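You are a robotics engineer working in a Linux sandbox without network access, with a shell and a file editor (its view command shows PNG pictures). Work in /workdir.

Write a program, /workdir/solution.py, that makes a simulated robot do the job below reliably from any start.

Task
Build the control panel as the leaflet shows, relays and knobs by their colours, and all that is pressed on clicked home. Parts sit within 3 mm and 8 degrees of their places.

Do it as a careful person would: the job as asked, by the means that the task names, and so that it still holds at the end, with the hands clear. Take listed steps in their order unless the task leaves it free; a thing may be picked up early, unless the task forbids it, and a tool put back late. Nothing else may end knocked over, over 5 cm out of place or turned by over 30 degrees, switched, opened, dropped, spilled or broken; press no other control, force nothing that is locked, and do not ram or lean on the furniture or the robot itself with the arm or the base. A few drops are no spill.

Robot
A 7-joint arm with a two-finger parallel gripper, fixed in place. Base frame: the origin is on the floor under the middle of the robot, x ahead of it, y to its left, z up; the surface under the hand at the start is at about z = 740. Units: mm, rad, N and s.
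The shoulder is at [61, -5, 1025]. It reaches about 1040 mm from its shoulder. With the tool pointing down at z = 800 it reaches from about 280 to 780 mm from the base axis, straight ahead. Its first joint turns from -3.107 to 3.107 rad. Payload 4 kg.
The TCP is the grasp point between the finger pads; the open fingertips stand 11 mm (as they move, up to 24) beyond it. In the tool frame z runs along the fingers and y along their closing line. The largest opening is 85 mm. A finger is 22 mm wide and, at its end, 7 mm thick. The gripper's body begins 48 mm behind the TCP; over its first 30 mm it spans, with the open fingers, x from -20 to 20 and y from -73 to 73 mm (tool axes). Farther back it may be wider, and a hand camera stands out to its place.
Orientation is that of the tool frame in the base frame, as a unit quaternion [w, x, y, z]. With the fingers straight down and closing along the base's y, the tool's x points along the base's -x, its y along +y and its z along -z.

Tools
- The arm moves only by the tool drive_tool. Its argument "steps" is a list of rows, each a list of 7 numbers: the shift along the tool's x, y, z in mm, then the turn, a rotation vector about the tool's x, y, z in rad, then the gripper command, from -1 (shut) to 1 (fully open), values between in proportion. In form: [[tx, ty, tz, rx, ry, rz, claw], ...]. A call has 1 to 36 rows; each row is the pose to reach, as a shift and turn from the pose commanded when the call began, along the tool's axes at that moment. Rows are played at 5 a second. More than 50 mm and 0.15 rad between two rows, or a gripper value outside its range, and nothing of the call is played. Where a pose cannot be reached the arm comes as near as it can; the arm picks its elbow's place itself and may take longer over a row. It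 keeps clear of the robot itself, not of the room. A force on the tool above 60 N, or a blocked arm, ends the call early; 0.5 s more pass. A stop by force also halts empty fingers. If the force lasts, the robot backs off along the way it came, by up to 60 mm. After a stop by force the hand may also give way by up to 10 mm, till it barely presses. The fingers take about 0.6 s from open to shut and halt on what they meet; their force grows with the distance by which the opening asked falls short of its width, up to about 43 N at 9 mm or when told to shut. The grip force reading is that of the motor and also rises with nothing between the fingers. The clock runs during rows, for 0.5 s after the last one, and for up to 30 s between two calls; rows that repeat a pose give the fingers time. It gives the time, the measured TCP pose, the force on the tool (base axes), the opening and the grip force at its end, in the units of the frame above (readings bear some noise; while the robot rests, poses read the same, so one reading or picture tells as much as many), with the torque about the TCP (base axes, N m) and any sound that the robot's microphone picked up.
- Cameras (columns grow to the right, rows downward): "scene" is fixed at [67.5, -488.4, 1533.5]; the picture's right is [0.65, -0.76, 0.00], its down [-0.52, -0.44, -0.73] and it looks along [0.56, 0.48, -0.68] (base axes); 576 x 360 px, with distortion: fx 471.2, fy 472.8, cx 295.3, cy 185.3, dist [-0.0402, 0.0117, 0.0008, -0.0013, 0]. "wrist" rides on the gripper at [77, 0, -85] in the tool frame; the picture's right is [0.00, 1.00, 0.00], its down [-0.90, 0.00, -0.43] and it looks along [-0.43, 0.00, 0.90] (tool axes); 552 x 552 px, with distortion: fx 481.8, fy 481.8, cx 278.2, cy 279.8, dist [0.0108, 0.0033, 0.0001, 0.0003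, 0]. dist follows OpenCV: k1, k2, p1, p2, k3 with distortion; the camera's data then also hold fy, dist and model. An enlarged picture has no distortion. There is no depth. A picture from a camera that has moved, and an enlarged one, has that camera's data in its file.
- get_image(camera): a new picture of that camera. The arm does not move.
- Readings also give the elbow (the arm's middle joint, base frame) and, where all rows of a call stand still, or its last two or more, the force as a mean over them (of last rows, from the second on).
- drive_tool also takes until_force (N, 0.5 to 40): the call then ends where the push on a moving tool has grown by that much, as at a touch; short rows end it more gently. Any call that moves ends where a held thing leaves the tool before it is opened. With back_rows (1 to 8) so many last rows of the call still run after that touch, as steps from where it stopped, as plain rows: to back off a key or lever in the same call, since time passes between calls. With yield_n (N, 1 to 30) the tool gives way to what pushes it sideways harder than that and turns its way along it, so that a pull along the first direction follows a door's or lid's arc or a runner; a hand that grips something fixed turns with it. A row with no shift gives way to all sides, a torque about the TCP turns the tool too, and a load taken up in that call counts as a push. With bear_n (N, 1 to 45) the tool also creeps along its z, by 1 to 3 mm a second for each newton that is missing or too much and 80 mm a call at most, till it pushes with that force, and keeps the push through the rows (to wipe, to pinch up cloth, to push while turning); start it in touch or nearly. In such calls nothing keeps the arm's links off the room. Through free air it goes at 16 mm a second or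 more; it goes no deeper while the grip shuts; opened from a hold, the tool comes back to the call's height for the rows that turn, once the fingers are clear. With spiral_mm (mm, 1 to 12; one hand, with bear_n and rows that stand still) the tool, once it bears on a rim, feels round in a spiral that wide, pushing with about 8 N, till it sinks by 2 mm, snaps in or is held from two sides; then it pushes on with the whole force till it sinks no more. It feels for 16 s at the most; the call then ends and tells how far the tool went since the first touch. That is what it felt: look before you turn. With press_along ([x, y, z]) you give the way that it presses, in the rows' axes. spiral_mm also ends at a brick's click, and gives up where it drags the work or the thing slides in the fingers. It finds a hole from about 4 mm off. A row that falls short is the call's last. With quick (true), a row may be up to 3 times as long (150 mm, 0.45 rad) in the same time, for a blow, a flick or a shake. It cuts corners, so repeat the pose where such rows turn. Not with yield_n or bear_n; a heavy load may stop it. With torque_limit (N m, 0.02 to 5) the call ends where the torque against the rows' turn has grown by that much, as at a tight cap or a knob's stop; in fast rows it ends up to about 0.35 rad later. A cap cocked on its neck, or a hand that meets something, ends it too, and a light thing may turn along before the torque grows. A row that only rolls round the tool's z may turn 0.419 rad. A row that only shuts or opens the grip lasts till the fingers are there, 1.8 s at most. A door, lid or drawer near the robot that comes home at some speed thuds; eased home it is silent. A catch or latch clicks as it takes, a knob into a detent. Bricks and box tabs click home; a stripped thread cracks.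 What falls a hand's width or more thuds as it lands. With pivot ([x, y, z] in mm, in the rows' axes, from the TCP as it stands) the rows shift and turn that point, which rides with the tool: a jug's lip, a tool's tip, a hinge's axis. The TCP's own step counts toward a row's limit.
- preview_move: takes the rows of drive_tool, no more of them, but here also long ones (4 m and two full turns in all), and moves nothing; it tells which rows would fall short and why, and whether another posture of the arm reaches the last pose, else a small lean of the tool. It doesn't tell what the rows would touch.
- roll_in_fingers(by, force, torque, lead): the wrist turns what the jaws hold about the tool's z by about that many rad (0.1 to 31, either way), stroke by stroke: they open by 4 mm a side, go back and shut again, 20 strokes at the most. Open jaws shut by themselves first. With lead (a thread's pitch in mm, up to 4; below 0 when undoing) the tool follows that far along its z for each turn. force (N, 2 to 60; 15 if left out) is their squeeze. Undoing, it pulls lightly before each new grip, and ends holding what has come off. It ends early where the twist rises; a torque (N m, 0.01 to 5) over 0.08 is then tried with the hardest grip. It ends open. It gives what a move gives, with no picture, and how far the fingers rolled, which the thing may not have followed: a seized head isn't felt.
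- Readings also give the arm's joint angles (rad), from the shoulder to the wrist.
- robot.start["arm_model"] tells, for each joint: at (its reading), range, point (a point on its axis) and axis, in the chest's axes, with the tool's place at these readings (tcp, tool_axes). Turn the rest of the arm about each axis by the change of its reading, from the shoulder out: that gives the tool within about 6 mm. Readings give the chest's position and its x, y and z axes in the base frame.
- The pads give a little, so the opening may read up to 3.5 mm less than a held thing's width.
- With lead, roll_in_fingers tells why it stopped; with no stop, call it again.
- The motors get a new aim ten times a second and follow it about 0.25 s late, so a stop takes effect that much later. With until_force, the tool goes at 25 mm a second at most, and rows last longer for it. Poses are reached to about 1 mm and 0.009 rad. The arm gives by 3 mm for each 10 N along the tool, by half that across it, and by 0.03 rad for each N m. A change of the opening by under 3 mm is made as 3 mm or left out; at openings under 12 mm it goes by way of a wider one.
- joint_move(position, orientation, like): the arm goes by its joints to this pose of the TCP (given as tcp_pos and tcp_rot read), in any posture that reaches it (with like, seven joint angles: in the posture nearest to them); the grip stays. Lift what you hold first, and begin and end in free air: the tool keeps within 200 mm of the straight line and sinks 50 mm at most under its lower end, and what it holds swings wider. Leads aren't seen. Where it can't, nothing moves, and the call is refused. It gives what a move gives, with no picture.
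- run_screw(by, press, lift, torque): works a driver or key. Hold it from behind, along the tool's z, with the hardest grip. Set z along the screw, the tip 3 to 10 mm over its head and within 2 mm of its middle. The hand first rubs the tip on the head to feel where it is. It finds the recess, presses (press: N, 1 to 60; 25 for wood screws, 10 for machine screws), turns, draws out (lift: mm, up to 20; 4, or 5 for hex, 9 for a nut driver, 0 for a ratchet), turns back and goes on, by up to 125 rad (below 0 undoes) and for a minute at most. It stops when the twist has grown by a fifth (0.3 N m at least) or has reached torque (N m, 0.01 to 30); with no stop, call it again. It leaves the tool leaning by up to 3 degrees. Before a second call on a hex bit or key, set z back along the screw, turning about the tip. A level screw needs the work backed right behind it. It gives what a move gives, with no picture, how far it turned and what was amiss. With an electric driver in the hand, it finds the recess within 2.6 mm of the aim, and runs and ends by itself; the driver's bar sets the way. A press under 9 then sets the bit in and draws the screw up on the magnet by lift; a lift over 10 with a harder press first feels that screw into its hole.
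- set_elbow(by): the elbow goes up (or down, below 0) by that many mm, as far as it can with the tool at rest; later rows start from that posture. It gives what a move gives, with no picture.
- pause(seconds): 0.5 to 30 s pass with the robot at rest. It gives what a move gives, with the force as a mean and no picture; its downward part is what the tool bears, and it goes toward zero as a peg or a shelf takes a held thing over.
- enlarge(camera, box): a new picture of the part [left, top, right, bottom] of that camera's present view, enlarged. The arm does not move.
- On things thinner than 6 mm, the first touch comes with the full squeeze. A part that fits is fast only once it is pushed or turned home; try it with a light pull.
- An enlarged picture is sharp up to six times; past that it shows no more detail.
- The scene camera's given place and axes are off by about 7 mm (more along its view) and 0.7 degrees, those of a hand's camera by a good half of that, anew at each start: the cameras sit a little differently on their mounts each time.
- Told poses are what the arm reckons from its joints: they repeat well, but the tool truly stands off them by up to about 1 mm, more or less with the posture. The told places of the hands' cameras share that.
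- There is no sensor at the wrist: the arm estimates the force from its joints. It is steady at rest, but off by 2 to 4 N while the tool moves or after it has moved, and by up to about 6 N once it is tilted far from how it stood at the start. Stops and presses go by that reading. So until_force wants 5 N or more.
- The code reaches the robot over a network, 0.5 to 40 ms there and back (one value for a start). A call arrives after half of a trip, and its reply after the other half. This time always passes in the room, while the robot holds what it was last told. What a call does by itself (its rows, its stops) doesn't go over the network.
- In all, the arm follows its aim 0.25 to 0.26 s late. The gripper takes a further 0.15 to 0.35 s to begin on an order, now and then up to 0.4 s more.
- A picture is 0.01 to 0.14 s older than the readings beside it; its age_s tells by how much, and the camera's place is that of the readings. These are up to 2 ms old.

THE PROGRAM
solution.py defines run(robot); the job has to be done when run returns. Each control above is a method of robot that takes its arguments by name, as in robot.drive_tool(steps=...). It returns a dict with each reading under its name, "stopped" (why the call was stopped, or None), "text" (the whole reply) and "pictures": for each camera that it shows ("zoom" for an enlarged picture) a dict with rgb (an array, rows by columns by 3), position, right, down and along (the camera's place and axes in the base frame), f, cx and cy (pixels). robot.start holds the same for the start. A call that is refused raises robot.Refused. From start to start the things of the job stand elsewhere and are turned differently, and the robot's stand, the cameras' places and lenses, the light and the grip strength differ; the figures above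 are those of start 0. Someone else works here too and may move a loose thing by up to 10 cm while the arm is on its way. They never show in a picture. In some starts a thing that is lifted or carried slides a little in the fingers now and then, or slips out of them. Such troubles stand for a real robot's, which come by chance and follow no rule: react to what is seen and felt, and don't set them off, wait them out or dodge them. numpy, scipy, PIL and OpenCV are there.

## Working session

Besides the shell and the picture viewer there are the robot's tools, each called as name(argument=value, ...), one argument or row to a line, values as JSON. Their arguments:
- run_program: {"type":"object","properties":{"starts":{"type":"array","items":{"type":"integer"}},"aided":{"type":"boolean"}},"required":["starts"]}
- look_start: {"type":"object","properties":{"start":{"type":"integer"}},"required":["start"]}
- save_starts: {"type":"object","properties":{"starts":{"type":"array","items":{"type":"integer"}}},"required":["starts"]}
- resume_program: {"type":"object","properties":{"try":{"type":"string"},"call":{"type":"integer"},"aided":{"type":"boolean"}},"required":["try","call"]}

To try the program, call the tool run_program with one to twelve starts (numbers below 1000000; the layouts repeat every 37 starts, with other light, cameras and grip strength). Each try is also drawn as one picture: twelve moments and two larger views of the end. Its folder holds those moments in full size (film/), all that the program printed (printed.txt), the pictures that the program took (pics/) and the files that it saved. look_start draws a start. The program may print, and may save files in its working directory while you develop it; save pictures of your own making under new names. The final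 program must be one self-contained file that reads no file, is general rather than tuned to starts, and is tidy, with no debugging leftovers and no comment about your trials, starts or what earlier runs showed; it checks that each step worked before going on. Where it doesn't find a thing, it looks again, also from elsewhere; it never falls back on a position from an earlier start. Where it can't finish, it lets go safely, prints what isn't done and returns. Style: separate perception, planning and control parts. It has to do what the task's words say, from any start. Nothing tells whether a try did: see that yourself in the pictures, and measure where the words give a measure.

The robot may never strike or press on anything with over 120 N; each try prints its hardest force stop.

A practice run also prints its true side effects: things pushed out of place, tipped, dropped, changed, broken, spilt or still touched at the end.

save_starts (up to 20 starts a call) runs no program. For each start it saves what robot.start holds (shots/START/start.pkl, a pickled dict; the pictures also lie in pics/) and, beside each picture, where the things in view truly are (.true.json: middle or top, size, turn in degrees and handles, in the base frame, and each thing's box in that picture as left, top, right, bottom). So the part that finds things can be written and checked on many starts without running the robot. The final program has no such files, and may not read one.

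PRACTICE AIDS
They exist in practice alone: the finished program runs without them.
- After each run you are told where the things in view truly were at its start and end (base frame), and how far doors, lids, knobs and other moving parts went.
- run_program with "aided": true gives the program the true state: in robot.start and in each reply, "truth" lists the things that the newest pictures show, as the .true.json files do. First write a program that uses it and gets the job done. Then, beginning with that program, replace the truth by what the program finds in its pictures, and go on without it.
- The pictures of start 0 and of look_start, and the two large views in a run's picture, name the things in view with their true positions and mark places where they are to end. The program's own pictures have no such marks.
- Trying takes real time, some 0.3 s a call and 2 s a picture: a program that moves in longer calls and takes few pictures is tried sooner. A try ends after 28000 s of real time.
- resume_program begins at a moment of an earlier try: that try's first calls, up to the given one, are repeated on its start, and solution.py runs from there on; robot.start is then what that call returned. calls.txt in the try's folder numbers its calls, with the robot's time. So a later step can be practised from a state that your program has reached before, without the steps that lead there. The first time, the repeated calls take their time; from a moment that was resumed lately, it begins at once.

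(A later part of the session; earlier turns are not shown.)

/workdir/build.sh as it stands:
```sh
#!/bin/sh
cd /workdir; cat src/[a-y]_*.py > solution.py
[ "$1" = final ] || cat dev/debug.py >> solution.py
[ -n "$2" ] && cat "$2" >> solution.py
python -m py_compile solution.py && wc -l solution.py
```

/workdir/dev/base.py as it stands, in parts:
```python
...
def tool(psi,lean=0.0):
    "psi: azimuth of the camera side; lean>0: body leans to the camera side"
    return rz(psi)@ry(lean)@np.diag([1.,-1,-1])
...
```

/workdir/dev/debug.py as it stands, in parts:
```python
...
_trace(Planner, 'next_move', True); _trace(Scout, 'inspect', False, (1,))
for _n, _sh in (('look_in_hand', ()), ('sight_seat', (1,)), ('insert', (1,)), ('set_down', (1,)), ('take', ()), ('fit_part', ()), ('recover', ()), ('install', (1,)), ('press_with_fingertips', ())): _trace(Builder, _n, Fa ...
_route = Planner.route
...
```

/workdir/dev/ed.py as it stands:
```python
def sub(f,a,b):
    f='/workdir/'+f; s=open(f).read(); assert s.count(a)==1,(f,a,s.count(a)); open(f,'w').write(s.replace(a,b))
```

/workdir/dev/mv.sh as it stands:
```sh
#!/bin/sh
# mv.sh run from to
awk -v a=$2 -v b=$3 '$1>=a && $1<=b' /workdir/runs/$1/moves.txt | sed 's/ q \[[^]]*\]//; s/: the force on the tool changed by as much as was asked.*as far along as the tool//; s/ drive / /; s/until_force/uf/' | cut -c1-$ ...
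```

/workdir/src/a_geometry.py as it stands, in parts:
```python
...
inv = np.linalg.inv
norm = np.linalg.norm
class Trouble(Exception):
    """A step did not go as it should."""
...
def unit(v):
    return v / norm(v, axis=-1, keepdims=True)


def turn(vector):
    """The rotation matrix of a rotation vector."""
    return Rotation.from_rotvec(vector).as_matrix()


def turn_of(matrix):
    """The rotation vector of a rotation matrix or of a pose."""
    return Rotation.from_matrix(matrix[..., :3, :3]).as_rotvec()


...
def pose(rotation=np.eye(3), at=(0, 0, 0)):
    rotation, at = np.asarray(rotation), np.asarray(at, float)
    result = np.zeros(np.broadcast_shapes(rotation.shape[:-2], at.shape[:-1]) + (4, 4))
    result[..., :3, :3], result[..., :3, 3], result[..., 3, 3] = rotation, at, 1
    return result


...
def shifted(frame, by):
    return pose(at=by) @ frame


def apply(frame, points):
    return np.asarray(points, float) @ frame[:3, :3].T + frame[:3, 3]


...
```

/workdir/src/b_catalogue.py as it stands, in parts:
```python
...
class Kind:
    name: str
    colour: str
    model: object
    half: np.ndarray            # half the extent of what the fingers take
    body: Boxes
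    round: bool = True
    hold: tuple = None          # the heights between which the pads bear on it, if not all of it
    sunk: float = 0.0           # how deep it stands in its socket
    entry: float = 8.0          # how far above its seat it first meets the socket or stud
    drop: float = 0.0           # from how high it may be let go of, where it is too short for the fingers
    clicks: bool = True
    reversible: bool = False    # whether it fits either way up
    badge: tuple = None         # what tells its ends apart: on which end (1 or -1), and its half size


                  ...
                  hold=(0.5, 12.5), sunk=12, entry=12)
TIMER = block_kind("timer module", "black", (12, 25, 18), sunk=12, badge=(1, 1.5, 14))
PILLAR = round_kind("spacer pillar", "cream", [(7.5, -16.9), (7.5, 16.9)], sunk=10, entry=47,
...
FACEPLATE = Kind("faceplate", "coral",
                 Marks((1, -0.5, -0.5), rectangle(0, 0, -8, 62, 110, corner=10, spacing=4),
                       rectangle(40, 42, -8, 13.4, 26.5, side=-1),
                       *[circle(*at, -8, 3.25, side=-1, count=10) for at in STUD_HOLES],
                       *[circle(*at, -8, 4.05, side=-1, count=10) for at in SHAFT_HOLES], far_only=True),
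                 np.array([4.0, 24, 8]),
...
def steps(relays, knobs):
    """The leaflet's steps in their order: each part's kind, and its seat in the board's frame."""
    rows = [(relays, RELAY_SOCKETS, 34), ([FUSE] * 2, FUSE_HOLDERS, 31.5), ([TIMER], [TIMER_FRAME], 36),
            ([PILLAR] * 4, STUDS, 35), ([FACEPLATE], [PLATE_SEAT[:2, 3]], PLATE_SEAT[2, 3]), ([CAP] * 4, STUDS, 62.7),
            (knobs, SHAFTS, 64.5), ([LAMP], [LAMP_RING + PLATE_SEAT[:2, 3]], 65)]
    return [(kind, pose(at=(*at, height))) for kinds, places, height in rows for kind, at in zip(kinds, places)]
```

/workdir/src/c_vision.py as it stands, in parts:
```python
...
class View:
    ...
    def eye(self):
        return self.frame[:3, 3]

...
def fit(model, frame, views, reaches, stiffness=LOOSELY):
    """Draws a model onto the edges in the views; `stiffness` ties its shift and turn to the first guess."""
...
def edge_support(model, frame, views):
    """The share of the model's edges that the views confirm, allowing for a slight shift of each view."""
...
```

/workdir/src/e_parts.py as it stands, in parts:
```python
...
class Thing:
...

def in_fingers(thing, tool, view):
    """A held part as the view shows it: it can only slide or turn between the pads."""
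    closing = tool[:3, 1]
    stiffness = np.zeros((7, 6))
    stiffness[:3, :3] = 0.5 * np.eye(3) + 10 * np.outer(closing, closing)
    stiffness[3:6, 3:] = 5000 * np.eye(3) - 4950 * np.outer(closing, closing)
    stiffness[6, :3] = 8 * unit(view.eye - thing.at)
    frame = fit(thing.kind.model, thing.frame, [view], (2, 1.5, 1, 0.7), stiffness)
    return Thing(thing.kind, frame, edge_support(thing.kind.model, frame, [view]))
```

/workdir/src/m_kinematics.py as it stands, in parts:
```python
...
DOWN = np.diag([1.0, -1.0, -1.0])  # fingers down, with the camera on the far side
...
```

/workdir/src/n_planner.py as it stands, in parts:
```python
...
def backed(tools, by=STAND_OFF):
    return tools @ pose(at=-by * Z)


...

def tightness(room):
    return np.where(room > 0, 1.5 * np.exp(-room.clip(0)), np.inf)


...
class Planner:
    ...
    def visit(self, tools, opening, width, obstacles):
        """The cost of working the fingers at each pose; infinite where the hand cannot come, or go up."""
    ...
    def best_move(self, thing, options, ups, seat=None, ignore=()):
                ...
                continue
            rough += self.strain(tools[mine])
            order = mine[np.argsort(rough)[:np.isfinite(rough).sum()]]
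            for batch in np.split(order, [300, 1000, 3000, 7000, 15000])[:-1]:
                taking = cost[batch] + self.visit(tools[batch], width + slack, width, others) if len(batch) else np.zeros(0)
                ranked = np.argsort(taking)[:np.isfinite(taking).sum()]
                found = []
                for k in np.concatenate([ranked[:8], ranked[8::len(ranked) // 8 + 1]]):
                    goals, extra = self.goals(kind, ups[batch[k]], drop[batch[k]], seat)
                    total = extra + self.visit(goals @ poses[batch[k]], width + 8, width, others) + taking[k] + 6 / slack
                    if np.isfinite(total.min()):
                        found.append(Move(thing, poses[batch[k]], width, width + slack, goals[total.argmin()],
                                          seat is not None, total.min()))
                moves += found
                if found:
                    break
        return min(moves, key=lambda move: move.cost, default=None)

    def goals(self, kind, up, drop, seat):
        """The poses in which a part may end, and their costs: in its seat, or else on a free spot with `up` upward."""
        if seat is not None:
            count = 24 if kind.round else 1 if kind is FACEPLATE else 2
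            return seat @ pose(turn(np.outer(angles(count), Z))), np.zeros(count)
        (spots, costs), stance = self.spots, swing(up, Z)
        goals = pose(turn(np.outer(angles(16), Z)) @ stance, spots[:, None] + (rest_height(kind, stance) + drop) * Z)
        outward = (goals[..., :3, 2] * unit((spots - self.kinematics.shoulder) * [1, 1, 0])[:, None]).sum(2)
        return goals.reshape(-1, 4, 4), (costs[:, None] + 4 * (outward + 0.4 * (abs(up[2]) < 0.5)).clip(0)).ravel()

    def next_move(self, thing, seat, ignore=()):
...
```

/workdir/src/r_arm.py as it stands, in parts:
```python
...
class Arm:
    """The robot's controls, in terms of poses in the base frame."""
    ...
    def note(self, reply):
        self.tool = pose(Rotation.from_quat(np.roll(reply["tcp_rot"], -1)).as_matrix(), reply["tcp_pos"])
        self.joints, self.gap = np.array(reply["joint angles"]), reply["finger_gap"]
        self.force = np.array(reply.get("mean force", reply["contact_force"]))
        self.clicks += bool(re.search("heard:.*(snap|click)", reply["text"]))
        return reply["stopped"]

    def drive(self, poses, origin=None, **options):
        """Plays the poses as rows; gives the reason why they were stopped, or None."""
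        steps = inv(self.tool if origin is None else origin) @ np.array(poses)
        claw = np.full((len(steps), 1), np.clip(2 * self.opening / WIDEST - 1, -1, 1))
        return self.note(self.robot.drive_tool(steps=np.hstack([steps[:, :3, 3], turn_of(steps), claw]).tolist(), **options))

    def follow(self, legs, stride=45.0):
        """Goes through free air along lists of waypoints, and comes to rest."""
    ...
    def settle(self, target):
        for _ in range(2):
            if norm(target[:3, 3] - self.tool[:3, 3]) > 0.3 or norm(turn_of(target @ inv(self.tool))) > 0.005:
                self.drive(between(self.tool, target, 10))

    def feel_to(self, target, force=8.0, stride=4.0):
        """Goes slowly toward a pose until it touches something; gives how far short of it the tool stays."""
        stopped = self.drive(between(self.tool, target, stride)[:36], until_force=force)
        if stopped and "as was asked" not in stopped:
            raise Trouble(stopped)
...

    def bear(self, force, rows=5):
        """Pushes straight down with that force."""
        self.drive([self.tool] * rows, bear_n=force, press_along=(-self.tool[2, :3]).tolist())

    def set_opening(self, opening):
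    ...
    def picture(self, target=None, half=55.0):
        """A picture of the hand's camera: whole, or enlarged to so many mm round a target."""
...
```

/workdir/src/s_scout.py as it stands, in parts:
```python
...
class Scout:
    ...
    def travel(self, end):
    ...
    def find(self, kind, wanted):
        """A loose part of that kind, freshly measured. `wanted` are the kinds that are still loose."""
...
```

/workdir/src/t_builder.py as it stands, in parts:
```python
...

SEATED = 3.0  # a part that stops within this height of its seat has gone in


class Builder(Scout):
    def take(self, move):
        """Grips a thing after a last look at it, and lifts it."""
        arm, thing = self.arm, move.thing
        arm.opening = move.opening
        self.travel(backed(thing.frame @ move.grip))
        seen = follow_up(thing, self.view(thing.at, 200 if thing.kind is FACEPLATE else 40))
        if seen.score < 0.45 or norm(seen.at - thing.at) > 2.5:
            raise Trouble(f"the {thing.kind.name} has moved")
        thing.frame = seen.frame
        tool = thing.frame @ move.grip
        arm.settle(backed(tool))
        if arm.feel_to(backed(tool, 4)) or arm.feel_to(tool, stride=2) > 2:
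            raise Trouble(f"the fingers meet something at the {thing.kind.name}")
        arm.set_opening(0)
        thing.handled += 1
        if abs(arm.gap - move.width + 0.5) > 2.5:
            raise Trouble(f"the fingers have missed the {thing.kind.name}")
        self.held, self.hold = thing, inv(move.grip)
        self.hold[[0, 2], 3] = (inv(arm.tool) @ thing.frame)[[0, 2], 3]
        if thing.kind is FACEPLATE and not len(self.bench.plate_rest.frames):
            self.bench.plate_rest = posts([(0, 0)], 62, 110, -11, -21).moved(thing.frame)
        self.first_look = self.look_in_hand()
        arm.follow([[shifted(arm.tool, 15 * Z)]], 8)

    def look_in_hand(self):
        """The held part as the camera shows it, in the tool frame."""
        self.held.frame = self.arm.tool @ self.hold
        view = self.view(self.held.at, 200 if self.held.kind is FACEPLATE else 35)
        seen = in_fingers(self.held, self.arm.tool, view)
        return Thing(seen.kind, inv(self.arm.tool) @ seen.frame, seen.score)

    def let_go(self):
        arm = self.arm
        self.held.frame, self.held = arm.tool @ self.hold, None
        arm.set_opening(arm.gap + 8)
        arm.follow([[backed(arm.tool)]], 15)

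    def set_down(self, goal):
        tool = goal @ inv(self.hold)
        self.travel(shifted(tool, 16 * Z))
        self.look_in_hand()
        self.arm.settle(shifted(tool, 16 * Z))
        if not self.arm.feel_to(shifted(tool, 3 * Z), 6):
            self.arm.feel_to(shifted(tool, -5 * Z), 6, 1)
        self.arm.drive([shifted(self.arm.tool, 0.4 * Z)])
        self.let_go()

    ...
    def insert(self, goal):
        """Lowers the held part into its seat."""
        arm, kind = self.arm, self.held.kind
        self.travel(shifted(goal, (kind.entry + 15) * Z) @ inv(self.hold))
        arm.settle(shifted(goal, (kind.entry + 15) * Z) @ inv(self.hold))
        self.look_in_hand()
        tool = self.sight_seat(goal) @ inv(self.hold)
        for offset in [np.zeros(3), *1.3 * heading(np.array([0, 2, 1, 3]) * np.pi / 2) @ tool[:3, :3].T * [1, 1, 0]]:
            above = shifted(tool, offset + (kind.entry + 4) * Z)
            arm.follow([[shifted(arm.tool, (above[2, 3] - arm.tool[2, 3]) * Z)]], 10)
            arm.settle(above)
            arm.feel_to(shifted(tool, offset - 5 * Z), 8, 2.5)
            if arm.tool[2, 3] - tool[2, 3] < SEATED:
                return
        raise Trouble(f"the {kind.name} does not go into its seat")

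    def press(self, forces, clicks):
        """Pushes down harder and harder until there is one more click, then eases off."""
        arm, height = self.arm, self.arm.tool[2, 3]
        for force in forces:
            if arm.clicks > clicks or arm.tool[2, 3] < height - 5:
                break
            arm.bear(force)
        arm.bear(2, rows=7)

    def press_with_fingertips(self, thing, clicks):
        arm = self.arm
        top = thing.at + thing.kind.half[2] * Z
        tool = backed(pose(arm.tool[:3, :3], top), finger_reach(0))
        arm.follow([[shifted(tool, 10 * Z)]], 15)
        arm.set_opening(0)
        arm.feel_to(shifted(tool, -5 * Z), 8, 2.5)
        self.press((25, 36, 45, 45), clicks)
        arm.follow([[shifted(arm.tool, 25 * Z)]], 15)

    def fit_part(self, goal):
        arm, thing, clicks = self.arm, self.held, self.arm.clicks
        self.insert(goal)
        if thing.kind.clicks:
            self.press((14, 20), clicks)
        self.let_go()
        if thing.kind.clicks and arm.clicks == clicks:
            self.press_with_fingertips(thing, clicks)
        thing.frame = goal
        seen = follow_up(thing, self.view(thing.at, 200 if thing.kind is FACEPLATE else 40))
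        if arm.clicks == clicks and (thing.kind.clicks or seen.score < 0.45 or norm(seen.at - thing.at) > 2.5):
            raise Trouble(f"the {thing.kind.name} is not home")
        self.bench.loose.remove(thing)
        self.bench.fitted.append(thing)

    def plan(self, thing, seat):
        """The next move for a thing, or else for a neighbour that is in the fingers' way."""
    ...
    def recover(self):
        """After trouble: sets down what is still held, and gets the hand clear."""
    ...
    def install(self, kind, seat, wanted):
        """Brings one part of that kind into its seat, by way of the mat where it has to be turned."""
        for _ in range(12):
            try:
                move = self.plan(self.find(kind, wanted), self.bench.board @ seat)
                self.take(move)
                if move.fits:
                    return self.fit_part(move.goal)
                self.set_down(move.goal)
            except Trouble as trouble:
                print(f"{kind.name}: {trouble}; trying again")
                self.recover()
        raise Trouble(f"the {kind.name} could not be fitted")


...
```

```bash
cd /workdir && grep "^438 " runs/012_start5/moves.txt | cut -c1-200; cat > /tmp/x.py <<'E'
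def _run(robot):
    robot.start['pictures'] = robot.get_image(camera='wrist')['pictures']
    arm = Arm(robot); arm.opening = 0
    T = arm.tool.copy(); U = shifted(T, 60*Z); s = -np.sign(arm.joints[6])
    arm.follow([[U], [U @ pose(turn(s*a*Z)) for a in (1, 2, np.pi)]])
    T = shifted(T, -0.9*X) @ pose(turn(np.pi*Z))
    arm.follow([[shifted(T, 8*Z)]]); arm.settle(shifted(T, 8*Z)); print(arm.joints, turn_of(arm.tool @ inv(T))*1000)
    arm.feel_to(shifted(T, -10*Z), 8, 2.5); print(arm.tool[:3,3])
    for f in (5, 10, 15, 20, 25, 30, 35, 40):
        arm.bear(f, 10); print(f, arm.tool[:3,3], arm.force, arm.clicks)
        if arm.clicks: break
    arm.picture(apply(arm.tool, 40*Z), 40)
E
./build.sh dev /tmp/x.py
```

```text
438 652s drive 7 {'until_force': 8} [672.7, 149.9, 812.7] F [1.2, 0.4, 2.3] gap 50.1 q [ 0.05  1.03 -0.46  1.04  0.42  1.16 -0.48] stopped in row 7: the force on the tool changed by as much as was ask
1610 solution.py
```

resume_program(
  try="012_start5",
  call=438,
)

```text
start 5: the program ran to its end; ended at 681 s after 14 calls; force stops 0; side effects: panel timer is still touched; picture: runs/017_start5/film.png
truly, at the start (base frame, mm): spacer pillar middle [492.0, 214.0, 767.0], turned -118.0 degrees; spacer pillar middle [562.0, 498.0, 767.0], turned 91.0 degrees; spacer pillar middle [589.0, 453.0, 767.0], turned 139.0 degrees; spacer pillar middle [458.0, 469.0, 767.0], turned 11.0 degrees; faceplate middle [693.0, 379.0, 769.0], turned -90.0 degrees; blue relay middle [670.0, -45.0, 759.0], turned 78.0 degrees; orange relay middle [711.0, -119.0, 763.0], turned -90.0 degrees; white relay middle [672.0, -146.0, 759.0], turned 8.0 degrees; yellow relay middle [677.0, -201.0, 759.0], turned -171.0 degrees;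 fuse carrier middle [425.0, 138.0, 748.0], turned -160.0 degrees; fuse carrier middle [503.0, -159.0, 758.0], turned -28.0 degrees; timer module middle [558.0, -266.0, 762.0], turned 20.0 degrees; retaining cap middle [532.0, 233.0, 757.0], turned -33.0 degrees; retaining cap middle [540.0, 414.0, 757.0], turned 27.0 degrees; retaining cap middle [452.0, 503.0, 757.0], turned -29.0 degrees; retaining cap middle [724.0, 194.0, 757.0], turned -63.0 degrees
truly, at the end (base frame, mm): spacer pillar middle [492.0, 214.0, 767.0], turned -118.0 degrees; spacer pillar middle [562.0, 498.0, 767.0], turned 91.0 degrees; spacer pillar middle [589.0, 453.0, 767.0], turned 139.0 degrees; spacer pillar middle [458.0, 469.0, 767.0], turned 11.0 degrees; faceplate middle [693.0, 379.0, 769.0], turned -90.0 degrees; blue relay middle [629.0, 86.0, 783.0], turned -90.0 degrees; orange relay middle [629.0, 174.0, 783.0], turned -90.0 degrees; white relay middle [629.0, 42.0, 783.0], turned -90.0 degrees; yellow relay middle [629.0, 130.0, 783.0], turned -90.0 degrees; fuse carrier middle [675.0, 44.0, 781.0], turned 104.0 degrees; fuse carrier middle [675.0, 80.0, 781.0], turned -44.0 degrees; timer module middle [673.0, 150.0, 785.0], turned 90.0 degrees; retaining cap middle [532.0, 233.0, 757.0], turned -33.0 degrees; retaining cap middle [540.0, 414.0, 757.0], turned 27.0 degrees; retaining cap middle [452.0, 503.0, 757.0], turned -29.0 degrees; retaining cap middle [724.0, 194.0, 757.0], turned -63.0 degrees
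[ 0.5  1.   0.7  1.1 -0.6  1.2 -3. ] [ 0.  2. -0.]
[671.6 149.6 813.5]
5 [671.8 149.7 813.4] [-3.6 -4.1  4.3] 0
10 [671.8 149.8 812.4] [-5.4 -4.6  8.7] 0
15 [671.4 149.6 811.4] [-7.9 -5.3 13.7] 0
20 [671.5 149.6 810.9] [-10.   -5.8  19.1] 0
25 [671.7 149.7 810.3] [-11.8  -6.2  23.8] 0
30 [671.8 149.8 808.6] [-14.   -6.9  28.6] 0
35 [672.  149.8 804.5] [-14.2  -6.2  32.6] 1
cpu 0
```

```bash
cd /workdir
python - <<'E'
import sys; sys.path.insert(0,'dev')
from ed import sub
sub('src/n_planner.py',"""                    goals, extra = self.goals(kind, ups[batch[k]], drop[batch[k]], seat)
""","""                    goals, extra = self.goals(kind, ups[batch[k]], drop[batch[k]], seat, others)
""")
sub('src/n_planner.py',"def goals(self, kind, up, drop, seat):","def goals(self, kind, up, drop, seat, obstacles):")
sub('src/n_planner.py',"""        outward = (goals[..., :3, 2] * unit((spots - self.kinematics.shoulder) * [1, 1, 0])[:, None]).sum(2)
        return goals.reshape(-1, 4, 4), (costs[:, None] + 4 * (outward + 0.4 * (abs(up[2]) < 0.5)).clip(0)).ravel()
""","""        goals, costs = goals.reshape(-1, 4, 4), costs.repeat(16)
        if abs(up[2]) < 0.5:
            width = 2 * kind.half[:2].max()
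            costs = costs + 2 * self.visit(raising_grips(goals), width + 12, width, obstacles).clip(0, 3)
        return goals, costs
""")
sub('src/n_planner.py',"""def tightness(room):""",'''def raising_grips(frames, lean=0.65):
    """About where the hand has to be to stand up parts that lie in these poses."""
    yaws = turn(np.outer(np.arctan2(frames[:, 1, 2], frames[:, 0, 2]), Z))
    return backed(pose(yaws @ turn(lean * Y) @ DOWN, frames[:, :3, 3]), 28)


def tightness(room):''')
sub('src/e_parts.py',open('src/e_parts.py').read()[open('src/e_parts.py').read().index('def in_fingers'):],'''def in_fingers(thing, tool, view, way, guesses):
    """A held part as the view shows it, where it can only have slid that way and turned between the pads."""
    stiffness = np.zeros((6, 6))
    stiffness[:3, :3] = 30 * np.eye(3) - 29.5 * np.outer(way, way)
    stiffness[3:, 3:] = 5000 * np.eye(3) - 4950 * np.outer(tool[:3, 1], tool[:3, 1])
    frames = [fit(thing.kind.model, shifted(thing.frame, by * way), [view], (2, 1.5, 1, 0.7), stiffness) for by in guesses]
    return max((Thing(thing.kind, frame, edge_support(thing.kind.model, frame, [view])) for frame in frames),
               key=lambda seen: seen.score - 0.02 * norm(seen.at - thing.at))
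''')
sub('src/b_catalogue.py',"""    drop: float = 0.0 ""","""    tight: bool = False         # whether it has to be pushed all the way in
    drop: float = 0.0 """)
sub('src/b_catalogue.py',"sunk=12, badge=(1, 1.5, 14))","sunk=12, tight=True, badge=(1, 1.5, 14))")
sub('src/r_arm.py','''        """Pushes straight down with that force."""
        self.drive([self.tool] * rows, bear_n=force, press_along=(-self.tool[2, :3]).tolist())
''','''        """Pushes down with that force. The arm gives outward under load, so it aims a little inward."""
        way = unit(-Z - 0.17 * unit(self.tool[:3, 3] * [1, 1, 0]))
        self.drive([self.tool] * rows, bear_n=force, press_along=(way @ self.tool[:3, :3]).tolist())
''')
sub('src/r_arm.py','''        return self.note(self.robot.drive_tool(steps=np.hstack([steps[:, :3, 3], turn_of(steps), claw]).tolist(), **options))
''','''        rows = np.hstack([steps[:, :3, 3], turn_of(steps), claw]).tolist()
        try:
            return self.note(self.robot.drive_tool(steps=rows, **options))
        except self.robot.Refused as refusal:
            raise Trouble(f"a move was refused: {refusal}") from refusal
''')
f='src/t_builder.py'
sub(f,"""        self.first_look = self.look_in_hand()
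""","""        self.look_in_hand(unit(np.cross(arm.tool[:3, 1], Z)), (0, -2, 2))
""")
sub(f,'''    def look_in_hand(self):
        """The held part as the camera shows it, in the tool frame."""
        self.held.frame = self.arm.tool @ self.hold
        view = self.view(self.held.at, 200 if self.held.kind is FACEPLATE else 35)
        seen = in_fingers(self.held, self.arm.tool, view)
        return Thing(seen.kind, inv(self.arm.tool) @ seen.frame, seen.score)
''','''    def look_in_hand(self, way, guesses):
        """Notes how far the held part has slid that way, and how it has turned between the pads."""
        arm, thing = self.arm, self.held
        thing.frame = arm.tool @ self.hold
        seen = in_fingers(thing, arm.tool, self.view(thing.at, 200 if thing.kind is FACEPLATE else 35), way, guesses)
        if seen.score > 0.6:
            thing.frame, self.hold = seen.frame, inv(arm.tool) @ seen.frame

    def carry(self, frame):
        """Brings the held part to a pose."""
        self.travel(frame @ inv(self.hold))
        if self.arm.gap < EMPTY:
            raise Trouble(f"the {self.held.kind.name} has slipped out of the fingers")
''')
sub(f,"SEATED = 3.0  # a part that stops within this height of its seat has gone in\n","SEATED = 3.0    # a part that stops within this height of its seat has gone in\nEMPTY = 4.0     # shut fingers with a smaller gap hold nothing\n")
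sub(f,"""        self.travel(shifted(tool, 16 * Z))
        self.look_in_hand()
        self.arm.settle(shifted(tool, 16 * Z))
""","""        self.carry(shifted(goal, 16 * Z))
""")
sub(f,"""        self.travel(shifted(goal, (kind.entry + 15) * Z) @ inv(self.hold))
        arm.settle(shifted(goal, (kind.entry + 15) * Z) @ inv(self.hold))
        self.look_in_hand()
""","""        self.carry(shifted(goal, (kind.entry + 15) * Z))
        self.look_in_hand(-Z, (0, 2.5, 5, 7.5, 10))
""")
sub(f,"""            if arm.tool[2, 3] - tool[2, 3] < SEATED:
                return
""","""            if kind.tight:
                self.press((20,), arm.clicks)
            if arm.tool[2, 3] - tool[2, 3] < (kind.entry - 1.5 if kind.tight else SEATED):
                return
""")
sub(f,"""        arm, height = self.arm, self.arm.tool[2, 3]
        for force in forces:
            if arm.clicks > clicks or arm.tool[2, 3] < height - 5:
""","""        arm = self.arm
        for force in forces:
            if arm.clicks > clicks:
""")
sub(f,"""        if thing.kind.clicks:
            self.press((14, 20), clicks)
""","")
sub(f,"self.press((25, 36, 45, 45), clicks)","self.press((18, 28, 37, 45, 45), clicks)")
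sub(f,"""                move = self.plan(self.find(kind, wanted), self.bench.board @ seat)
""","""                self.recover()
                move = self.plan(self.find(kind, wanted), self.bench.board @ seat)
""")
sub(f,"""trying again")
                self.recover()
""","""trying again")
""")
sub('dev/debug.py',"(('look_in_hand', ()), ('sight_seat', (1,)), ('insert', (1,)), ('set_down', (1,)), ('take', ()), ('fit_part', ()), ('recover', ()), ('install', (1,)), ('press_with_fingertips', ()))","(('sight_seat', (1,)), ('insert', ()), ('set_down', ()), ('take', ()), ('fit_part', ()), ('install', (1,)))")
E
cat > dev/lg.py <<'E'
"""lg.py run [from [to]] : compact log"""
import sys,re
run=sys.argv[1]; a=int(sys.argv[2]) if len(sys.argv)>2 else 0; b=int(sys.argv[3]) if len(sys.argv)>3 else 10**9
pat=sys.argv[4] if len(sys.argv)>4 else ''
for l in open(f'/workdir/runs/{run}/log.txt'):
    m=re.match(r'\[(\d+) (\d+)s\] (.*)',l)
    if not m or not a<=int(m[1])<=b: continue
    t=m[3]
    if not re.search(pat,t): continue
    if re.match(r'(take|set_down|insert|fit_part) \(\) -> None',t) or re.match(r'inspect.*True',t): continue
    t=re.sub(r' [\d.]+s$','',t); t=re.sub(r'\s+',' ',t).replace('[ ','[').replace(' ]',']').replace('-0. ','0 ').replace('0. ','0 ').replace('. ',' ').replace('.]',']').replace(' () ->',':').replace(' z[0 0 1]','')
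    t=re.sub(r'(retaining |spacer | carrier| module| lens)','',t)
    if re.match('follow_up|in_fingers',t): t=re.sub(r'-> <[a-z ]+','-> <',t)
    if t.startswith('measure'): t=re.sub(r' \(.*?\) ->',':',t)
    print(m[1],t[:400])
E
./build.sh
```

```text
1616 solution.py
```

run_program(
  starts=[5,1,0],
)

```text
start 5: the program ran to its end; ended at 1317 s after 907 calls; force stops 0; side effects: none; picture: runs/018_start5/film.png
truly, at the start (base frame, mm): spacer pillar middle [492.0, 214.0, 767.0], turned -118.0 degrees; spacer pillar middle [562.0, 498.0, 767.0], turned 91.0 degrees; spacer pillar middle [589.0, 453.0, 767.0], turned 139.0 degrees; spacer pillar middle [458.0, 469.0, 767.0], turned 11.0 degrees; faceplate middle [693.0, 379.0, 769.0], turned -90.0 degrees; blue relay middle [670.0, -45.0, 759.0], turned 78.0 degrees; orange relay middle [711.0, -119.0, 763.0], turned -90.0 degrees; white relay middle [672.0, -146.0, 759.0], turned 8.0 degrees; yellow relay middle [677.0, -201.0, 759.0], turned -171.0 degrees; fuse carrier middle [425.0, 138.0, 748.0], turned -160.0 degrees; fuse carrier middle [503.0, -159.0, 758.0], turned -28.0 degrees; timer module middle [558.0, -266.0, 762.0], turned 20.0 degrees; retaining cap middle [532.0, 233.0, 757.0], turned -33.0 degrees; retaining cap middle [540.0, 414.0, 757.0], turned 27.0 degrees; retaining cap middle [452.0, 503.0, 757.0], turned -29.0 degrees; retaining cap middle [724.0, 194.0, 757.0], turned -63.0 degrees
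truly, at the end (base frame, mm): spacer pillar middle [585.0, 203.0, 785.0], turned -127.0 degrees; spacer pillar middle [680.0, 203.0, 785.0], turned 105.0 degrees; spacer pillar middle [585.0, 12.0, 785.0], turned -51.0 degrees; faceplate middle [632.0, 107.0, 811.0], turned -90.0 degrees; timer module middle [672.0, 150.0, 786.0], turned -90.0 degrees; retaining cap middle [680.0, 204.0, 813.0], turned -13.0 degrees; retaining cap middle [680.0, 12.0, 813.0], turned 8.0 degrees; retaining cap middle [584.0, 204.0, 813.0], turned -64.0 degrees; retaining cap middle [584.0, 12.0, 813.0], turned -57.0 degrees; teal knob middle [590.0, 108.0, 814.0], turned 68.0 degrees; purple knob middle [590.0, 53.0, 814.0], turned 154.0 degrees; white knob middle [590.0, 163.0, 814.0], turned -61.0 degrees; pilot lamp lens middle [632.0, 11.0, 815.0], turned -102.0 degrees; panel chassis middle [632.0, 108.0, 783.0], turned -90.0 degrees; control panel board middle [601.0, 107.0, 750.0], turned -90.0 degrees; panel leaflet middle [883.0, 86.0, 873.0], turned -89.0 degrees
white relay: the white relay has moved; trying again
retaining cap: the fingers meet something at the retaining cap; trying again
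lamp lens: the lamp lens does not go into its seat; trying again
lamp lens: the lamp lens does not go into its seat; trying again
The control panel is built.
cpu 52

start 1: the program ran to its end; ended at 1069 s after 691 calls; force stops 0; side effects: panel plate is still touched; picture: runs/018_start1/film.png
truly, at the start (base frame, mm): spacer pillar middle [359.0, 67.0, 767.0], turned 58.0 degrees; spacer pillar middle [624.0, 71.0, 757.0], turned -117.0 degrees; spacer pillar middle [592.0, 70.0, 767.0], turned 1.0 degrees; spacer pillar middle [397.0, 387.0, 767.0], turned 14.0 degrees; faceplate middle [543.0, 279.0, 769.0], turned -90.0 degrees; blue relay middle [574.0, -128.0, 759.0], turned -144.0 degrees; orange relay middle [521.0, -253.0, 759.0], turned 53.0 degrees; white relay middle [533.0, -293.0, 759.0], turned 138.0 degrees; yellow relay middle [561.0, -331.0, 763.0], turned -90.0 degrees; fuse carrier middle [574.0, 4.0, 758.0], turned 86.0 degrees; fuse carrier middle [295.0, -243.0, 758.0], turned -94.0 degrees; timer module middle [371.0, -334.0, 762.0], turned -157.0 degrees; retaining cap middle [368.0, 135.0, 757.0], turned 21.0 degrees; retaining cap middle [276.0, -16.0, 747.0], turned 157.0 degrees; retaining cap middle [289.0, 399.0, 757.0], turned -65.0 degrees; retaining cap middle [393.0, 244.0, 757.0], turned 67.0 degrees
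truly, at the end (base frame, mm): spacer pillar middle [433.0, 103.0, 785.0], turned 66.0 degrees; spacer pillar middle [433.0, -89.0, 785.0], turned -177.0 degrees; spacer pillar middle [530.0, -89.0, 785.0], turned -92.0 degrees; spacer pillar middle [529.0, 103.0, 785.0], turned -12.0 degrees; faceplate middle [546.0, 279.0, 769.0], turned -88.0 degrees; blue relay middle [478.0, -15.0, 784.0], turned -90.0 degrees; orange relay middle [478.0, 73.0, 784.0], turned -90.0 degrees; white relay middle [478.0, -59.0, 784.0], turned -90.0 degrees; yellow relay middle [478.0, 29.0, 784.0], turned -90.0 degrees; fuse carrier middle [524.0, -21.0, 782.0], turned 138.0 degrees; fuse carrier middle [524.0, -57.0, 782.0], turned -146.0 degrees; timer module middle [522.0, 49.0, 786.0], turned -90.0 degrees; retaining cap middle [368.0, 135.0, 757.0], turned 21.0 degrees; retaining cap middle [276.0, -16.0, 747.0], turned 157.0 degrees; retaining cap middle [393.0, 244.0, 757.0], turned 67.0 degrees; teal knob middle [393.0, -166.0, 759.0], turned -113.0 degrees
faceplate: the fingers have missed the faceplate; trying again
faceplate: the fingers have missed the faceplate; trying again
faceplate: the fingers have missed the faceplate; trying again
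faceplate: the fingers have missed the faceplate; trying again
faceplate: the fingers have missed the faceplate; trying again
faceplate: the fingers have missed the faceplate; trying again
faceplate: the fingers have missed the faceplate; trying again
faceplate: the fingers have missed the faceplate; trying again
faceplate: the fingers have missed the faceplate; trying again
faceplate: the fingers have missed the faceplate; trying again
faceplate: the fingers have missed the faceplate; trying again
faceplate: the fingers have missed the faceplate; trying again
Traceback (most recent call last):
  File "solution.py", line 1614, in run
    try: _run(_Robot(robot))
         ~~~~^^^^^^^^^^^^^^^
  File "solution.py", line 1539, in run
    builder.install(*todo[0], [kind for kind, _ in todo])
    ~~~~~~~~~~~~~~~^^^^^^^^^^^^^^^^^^^^^^^^^^^^^^^^^^^^^^
  File "solution.py", line 1582, in f
    try: r = fn(*a, **k)
             ~~^^^^^^^^^
  File "solution.py", line 1530, in install
    raise Trouble(f"the {kind.name} could not be fitted")
<run_path>.Trouble: the faceplate could not be fitted

cpu 45

start 0: the program ran to its end; ended at 1921 s after 1302 calls; force stops 1, the hardest at 60 N; side effects: panel pilot is still touched; picture: runs/018_start0/film.png
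truly, at the start (base frame, mm): spacer pillar middle [486.0, 49.0, 767.0], turned -101.0 degrees; spacer pillar middle [452.0, 229.0, 767.0], turned 58.0 degrees; spacer pillar middle [783.0, 101.0, 751.0], turned -96.0 degrees; spacer pillar middle [479.0, 318.0, 767.0], turned -1.0 degrees; faceplate middle [693.0, 279.0, 769.0], turned -90.0 degrees; blue relay middle [764.0, -169.0, 759.0], turned -5.0 degrees; orange relay middle [745.0, -223.0, 759.0], turned -49.0 degrees; white relay middle [639.0, -257.0, 759.0], turned 0.0 degrees; yellow relay middle [684.0, -365.0, 759.0], turned 27.0 degrees; fuse carrier middle [764.0, -86.0, 758.0], turned 168.0 degrees; fuse carrier middle [466.0, -224.0, 758.0], turned 118.0 degrees; timer module middle [537.0, -274.0, 762.0], turned 98.0 degrees; retaining cap middle [525.0, 114.0, 757.0], turned 104.0 degrees; retaining cap middle [543.0, 276.0, 757.0], turned -100.0 degrees; retaining cap middle [786.0, 281.0, 747.0], turned -54.0 degrees; retaining cap middle [727.0, 108.0, 757.0], turned -175.0 degrees
truly, at the end (base frame, mm): spacer pillar middle [585.0, 103.0, 785.0], turned -101.0 degrees; spacer pillar middle [681.0, -88.0, 785.0], turned -57.0 degrees; spacer pillar middle [585.0, -89.0, 785.0], turned 152.0 degrees; faceplate middle [633.0, 7.0, 811.0], turned -90.0 degrees; timer module middle [673.0, 49.0, 786.0], turned -90.0 degrees; retaining cap middle [585.0, 103.0, 813.0], turned 98.0 degrees; retaining cap middle [681.0, -89.0, 813.0], turned -171.0 degrees; retaining cap middle [585.0, -89.0, 813.0], turned -151.0 degrees; retaining cap middle [681.0, 103.0, 813.0], turned 174.0 degrees; teal knob middle [591.0, 7.0, 814.0], turned -60.0 degrees; purple knob middle [591.0, -48.0, 814.0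], turned -73.0 degrees; white knob middle [591.0, 62.0, 814.0], turned -45.0 degrees; pilot lamp lens middle [629.0, -90.0, 821.0], turned 16.0 degrees; panel chassis middle [633.0, 7.0, 783.0], turned -90.0 degrees; control panel board middle [602.0, 7.0, 750.0], turned -90.0 degrees; panel leaflet middle [896.0, 7.0, 873.0], turned -90.0 degrees
yellow relay: the yellow relay has moved; trying again
lamp lens: the lamp lens does not go into its seat; trying again
lamp lens: the lamp lens does not go into its seat; trying again
lamp lens: the lamp lens does not go into its seat; trying again
lamp lens: the lamp lens does not go into its seat; trying again
lamp lens: the lamp lens does not go into its seat; trying again
lamp lens: the lamp lens does not go into its seat; trying again
lamp lens: the lamp lens does not go into its seat; trying again
lamp lens: the lamp lens does not go into its seat; trying again
lamp lens: the lamp lens does not go into its seat; trying again
lamp lens: the lamp lens does not go into its seat; trying again
Traceback (most recent call last):
  File "solution.py", line 1614, in run
    try: _run(_Robot(robot))
         ~~~~^^^^^^^^^^^^^^^
  File "solution.py", line 1539, in run
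    builder.install(*todo[0], [kind for kind, _ in todo])
    ~~~~~~~~~~~~~~~^^^^^^^^^^^^^^^^^^^^^^^^^^^^^^^^^^^^^^
  File "solution.py", line 1582, in f
    try: r = fn(*a, **k)
             ~~^^^^^^^^^
  File "solution.py", line 1530, in install
    raise Trouble(f"the {kind.name} could not be fitted")
<run_path>.Trouble: the lamp lens could not be fitted

cpu 75
```

View /workdir/runs/018_start5/film.png

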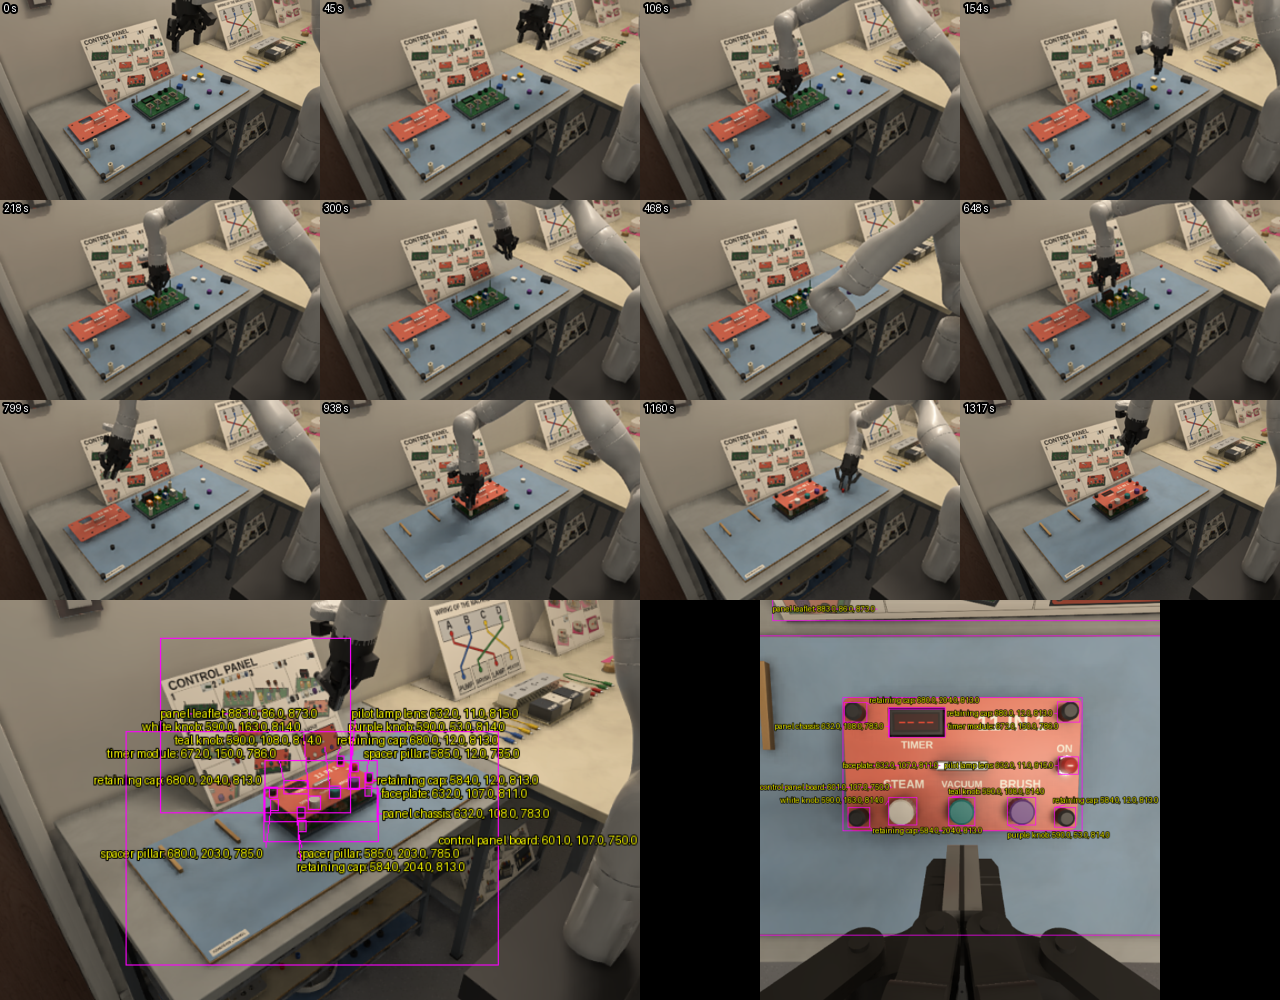

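```bash
cd /workdir; for s in 5 0; do echo == $s; python dev/lg.py 018_start$s 0 9999 'RAISES|install|faceplate|FAILS' | cut -c1-170 | head -48; done; echo == 1;  python dev/lg.py 018_start1 400 9999 'RAISES|faceplate|next_move' | cut -c1-170 | sed -n 5,14p
```

```text
== 5
36 find_faceplate#13: <faceplate [692.8 379.6 770.5] 1.00>
66 install (orange relay) -> None
136 install (yellow relay) -> None
187 install (blue relay) -> None
194 take () RAISES Trouble('the white relay has moved')
243 install (white relay) -> None
294 install (fuse) -> None
364 install (fuse) -> None
423 install (timer) -> None
447 install (pillar) -> None
471 install (pillar) -> None
495 install (pillar) -> None
519 install (pillar) -> None
524 find_faceplate#137: <faceplate [693 379.2 770.7] 1.00>
526 follow_up#140 (<faceplate [693 379.2 770.7] 1.00>) -> <[692.9 379.2 770.7] 0.98>
532 in_fingers#141 (<faceplate [692.4 379.2 770.7] 1.00>) -> <[692.4 379.6 770.7] z[0 0.01 1] 0.98>
535 in_fingers#142 (<faceplate [630.5 107.4 843.6] 1.00>) -> <[630.6 107.4 843.6] z[0 -0.01 1] 0.98>
543 follow_up#143 (<faceplate [631 107.3 813.2] 1.00>) -> <[631.1 106.6 813.2] 0.93>
543 install (faceplate) -> None
573 install (cap) -> None
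603 install (cap) -> None
634 install (cap) -> None
645 take () RAISES Trouble('the fingers meet something at the cap')
675 install (cap) -> None
706 install (white knob) -> None
737 install (teal knob) -> None
767 install (purple knob) -> None
822 insert () RAISES Trouble('the lamp does not go into its seat')
822 fit_part () RAISES Trouble('the lamp does not go into its seat')
865 insert () RAISES Trouble('the lamp does not go into its seat')
865 fit_part () RAISES Trouble('the lamp does not go into its seat')
906 install (lamp) -> None
== 0
36 find_faceplate#13: <faceplate [692.8 279 771.1] z[0.01 0 1] 0.99>
86 install (orange relay) -> None
93 take () RAISES Trouble('the yellow relay has moved')
143 install (yellow relay) -> None
211 install (blue relay) -> None
262 install (white relay) -> None
311 install (fuse) -> None
384 install (fuse) -> None
442 install (timer) -> None
466 install (pillar) -> None
490 install (pillar) -> None
514 install (pillar) -> None
576 install (pillar) -> None
581 find_faceplate#156: <faceplate [692.9 278.8 770.9] 1.00>
583 follow_up#159 (<faceplate [692.9 278.8 770.9] 1.00>) -> <[692.9 279.3 770.9] 1.00>
589 in_fingers#160 (<faceplate [693.2 279.3 770.9] z[-0.01 0 1] 1.00>) -> <[693.2 279.2 770.9] z[-0.01 0.01 1] 0.98>
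592 in_fingers#161 (<faceplate [629.9 6.5 842.6] 1.00>) -> <[629.9 6.5 842.3] z[0 -0.01 1] 0.98>
600 follow_up#162 (<faceplate [630.8 7.1 813] 1.00>) -> <[631.1 7.1 813] 0.97>
600 install (faceplate) -> None
630 install (cap) -> None
661 install (cap) -> None
692 install (cap) -> None
741 install (cap) -> None
772 install (white knob) -> None
803 install (teal knob) -> None
833 install (purple knob) -> None
915 insert () RAISES Trouble('the lamp does not go into its seat')
915 fit_part () RAISES Trouble('the lamp does not go into its seat')
958 insert () RAISES Trouble('the lamp does not go into its seat')
958 fit_part () RAISES Trouble('the lamp does not go into its seat')
1001 insert () RAISES Trouble('the lamp does not go into its seat')
1001 fit_part () RAISES Trouble('the lamp does not go into its seat')
1044 insert () RAISES Trouble('the lamp does not go into its seat')
1044 fit_part () RAISES Trouble('the lamp does not go into its seat')
1087 insert () RAISES Trouble('the lamp does not go into its seat')
1087 fit_part () RAISES Trouble('the lamp does not go into its seat')
1130 insert () RAISES Trouble('the lamp does not go into its seat')
1130 fit_part () RAISES Trouble('the lamp does not go into its seat')
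1173 insert () RAISES Trouble('the lamp does not go into its seat')
1173 fit_part () RAISES Trouble('the lamp does not go into its seat')
1216 insert () RAISES Trouble('the lamp does not go into its seat')
1216 fit_part () RAISES Trouble('the lamp does not go into its seat')
1259 insert () RAISES Trouble('the lamp does not go into its seat')
1259 fit_part () RAISES Trouble('the lamp does not go into its seat')
1302 insert () RAISES Trouble('the lamp does not go into its seat')
1302 fit_part () RAISES Trouble('the lamp does not go into its seat')
1302 install (lamp) RAISES Trouble('the lamp could not be fitted')
== 1
519 next_move#138: <move 0/0 w15+12 c1.6 hold[0 0 22.6] to[433.5 -89 784.9] up1 fits=True>
543 find_faceplate#143: <faceplate [543 279.3 770.7] 1.00>
543 next_move#145: <move 0/0 w8+12 c1.9 hold[0 0 18.4] to[481.2 7.1 812.9] up1 fits=True>
545 follow_up#146 (<faceplate [543 279.3 770.7] 1.00>) -> <[542.7 279.5 770.7] 0.99>
550 take () RAISES Trouble('the fingers have missed the faceplate')
556 find_faceplate#147: <faceplate [543.9 279.1 770.6] 1.00>
556 next_move#149: <move 0/0 w8+12 c1.9 hold[0 0 18.4] to[481.2 7.1 812.9] up1 fits=True>
558 follow_up#150 (<faceplate [543.9 279.1 770.6] 1.00>) -> <[543.7 279.5 770.6] 0.99>
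563 take () RAISES Trouble('the fingers have missed the faceplate')
569 find_faceplate#151: <faceplate [544.3 279.6 770.4] 1.00>
```

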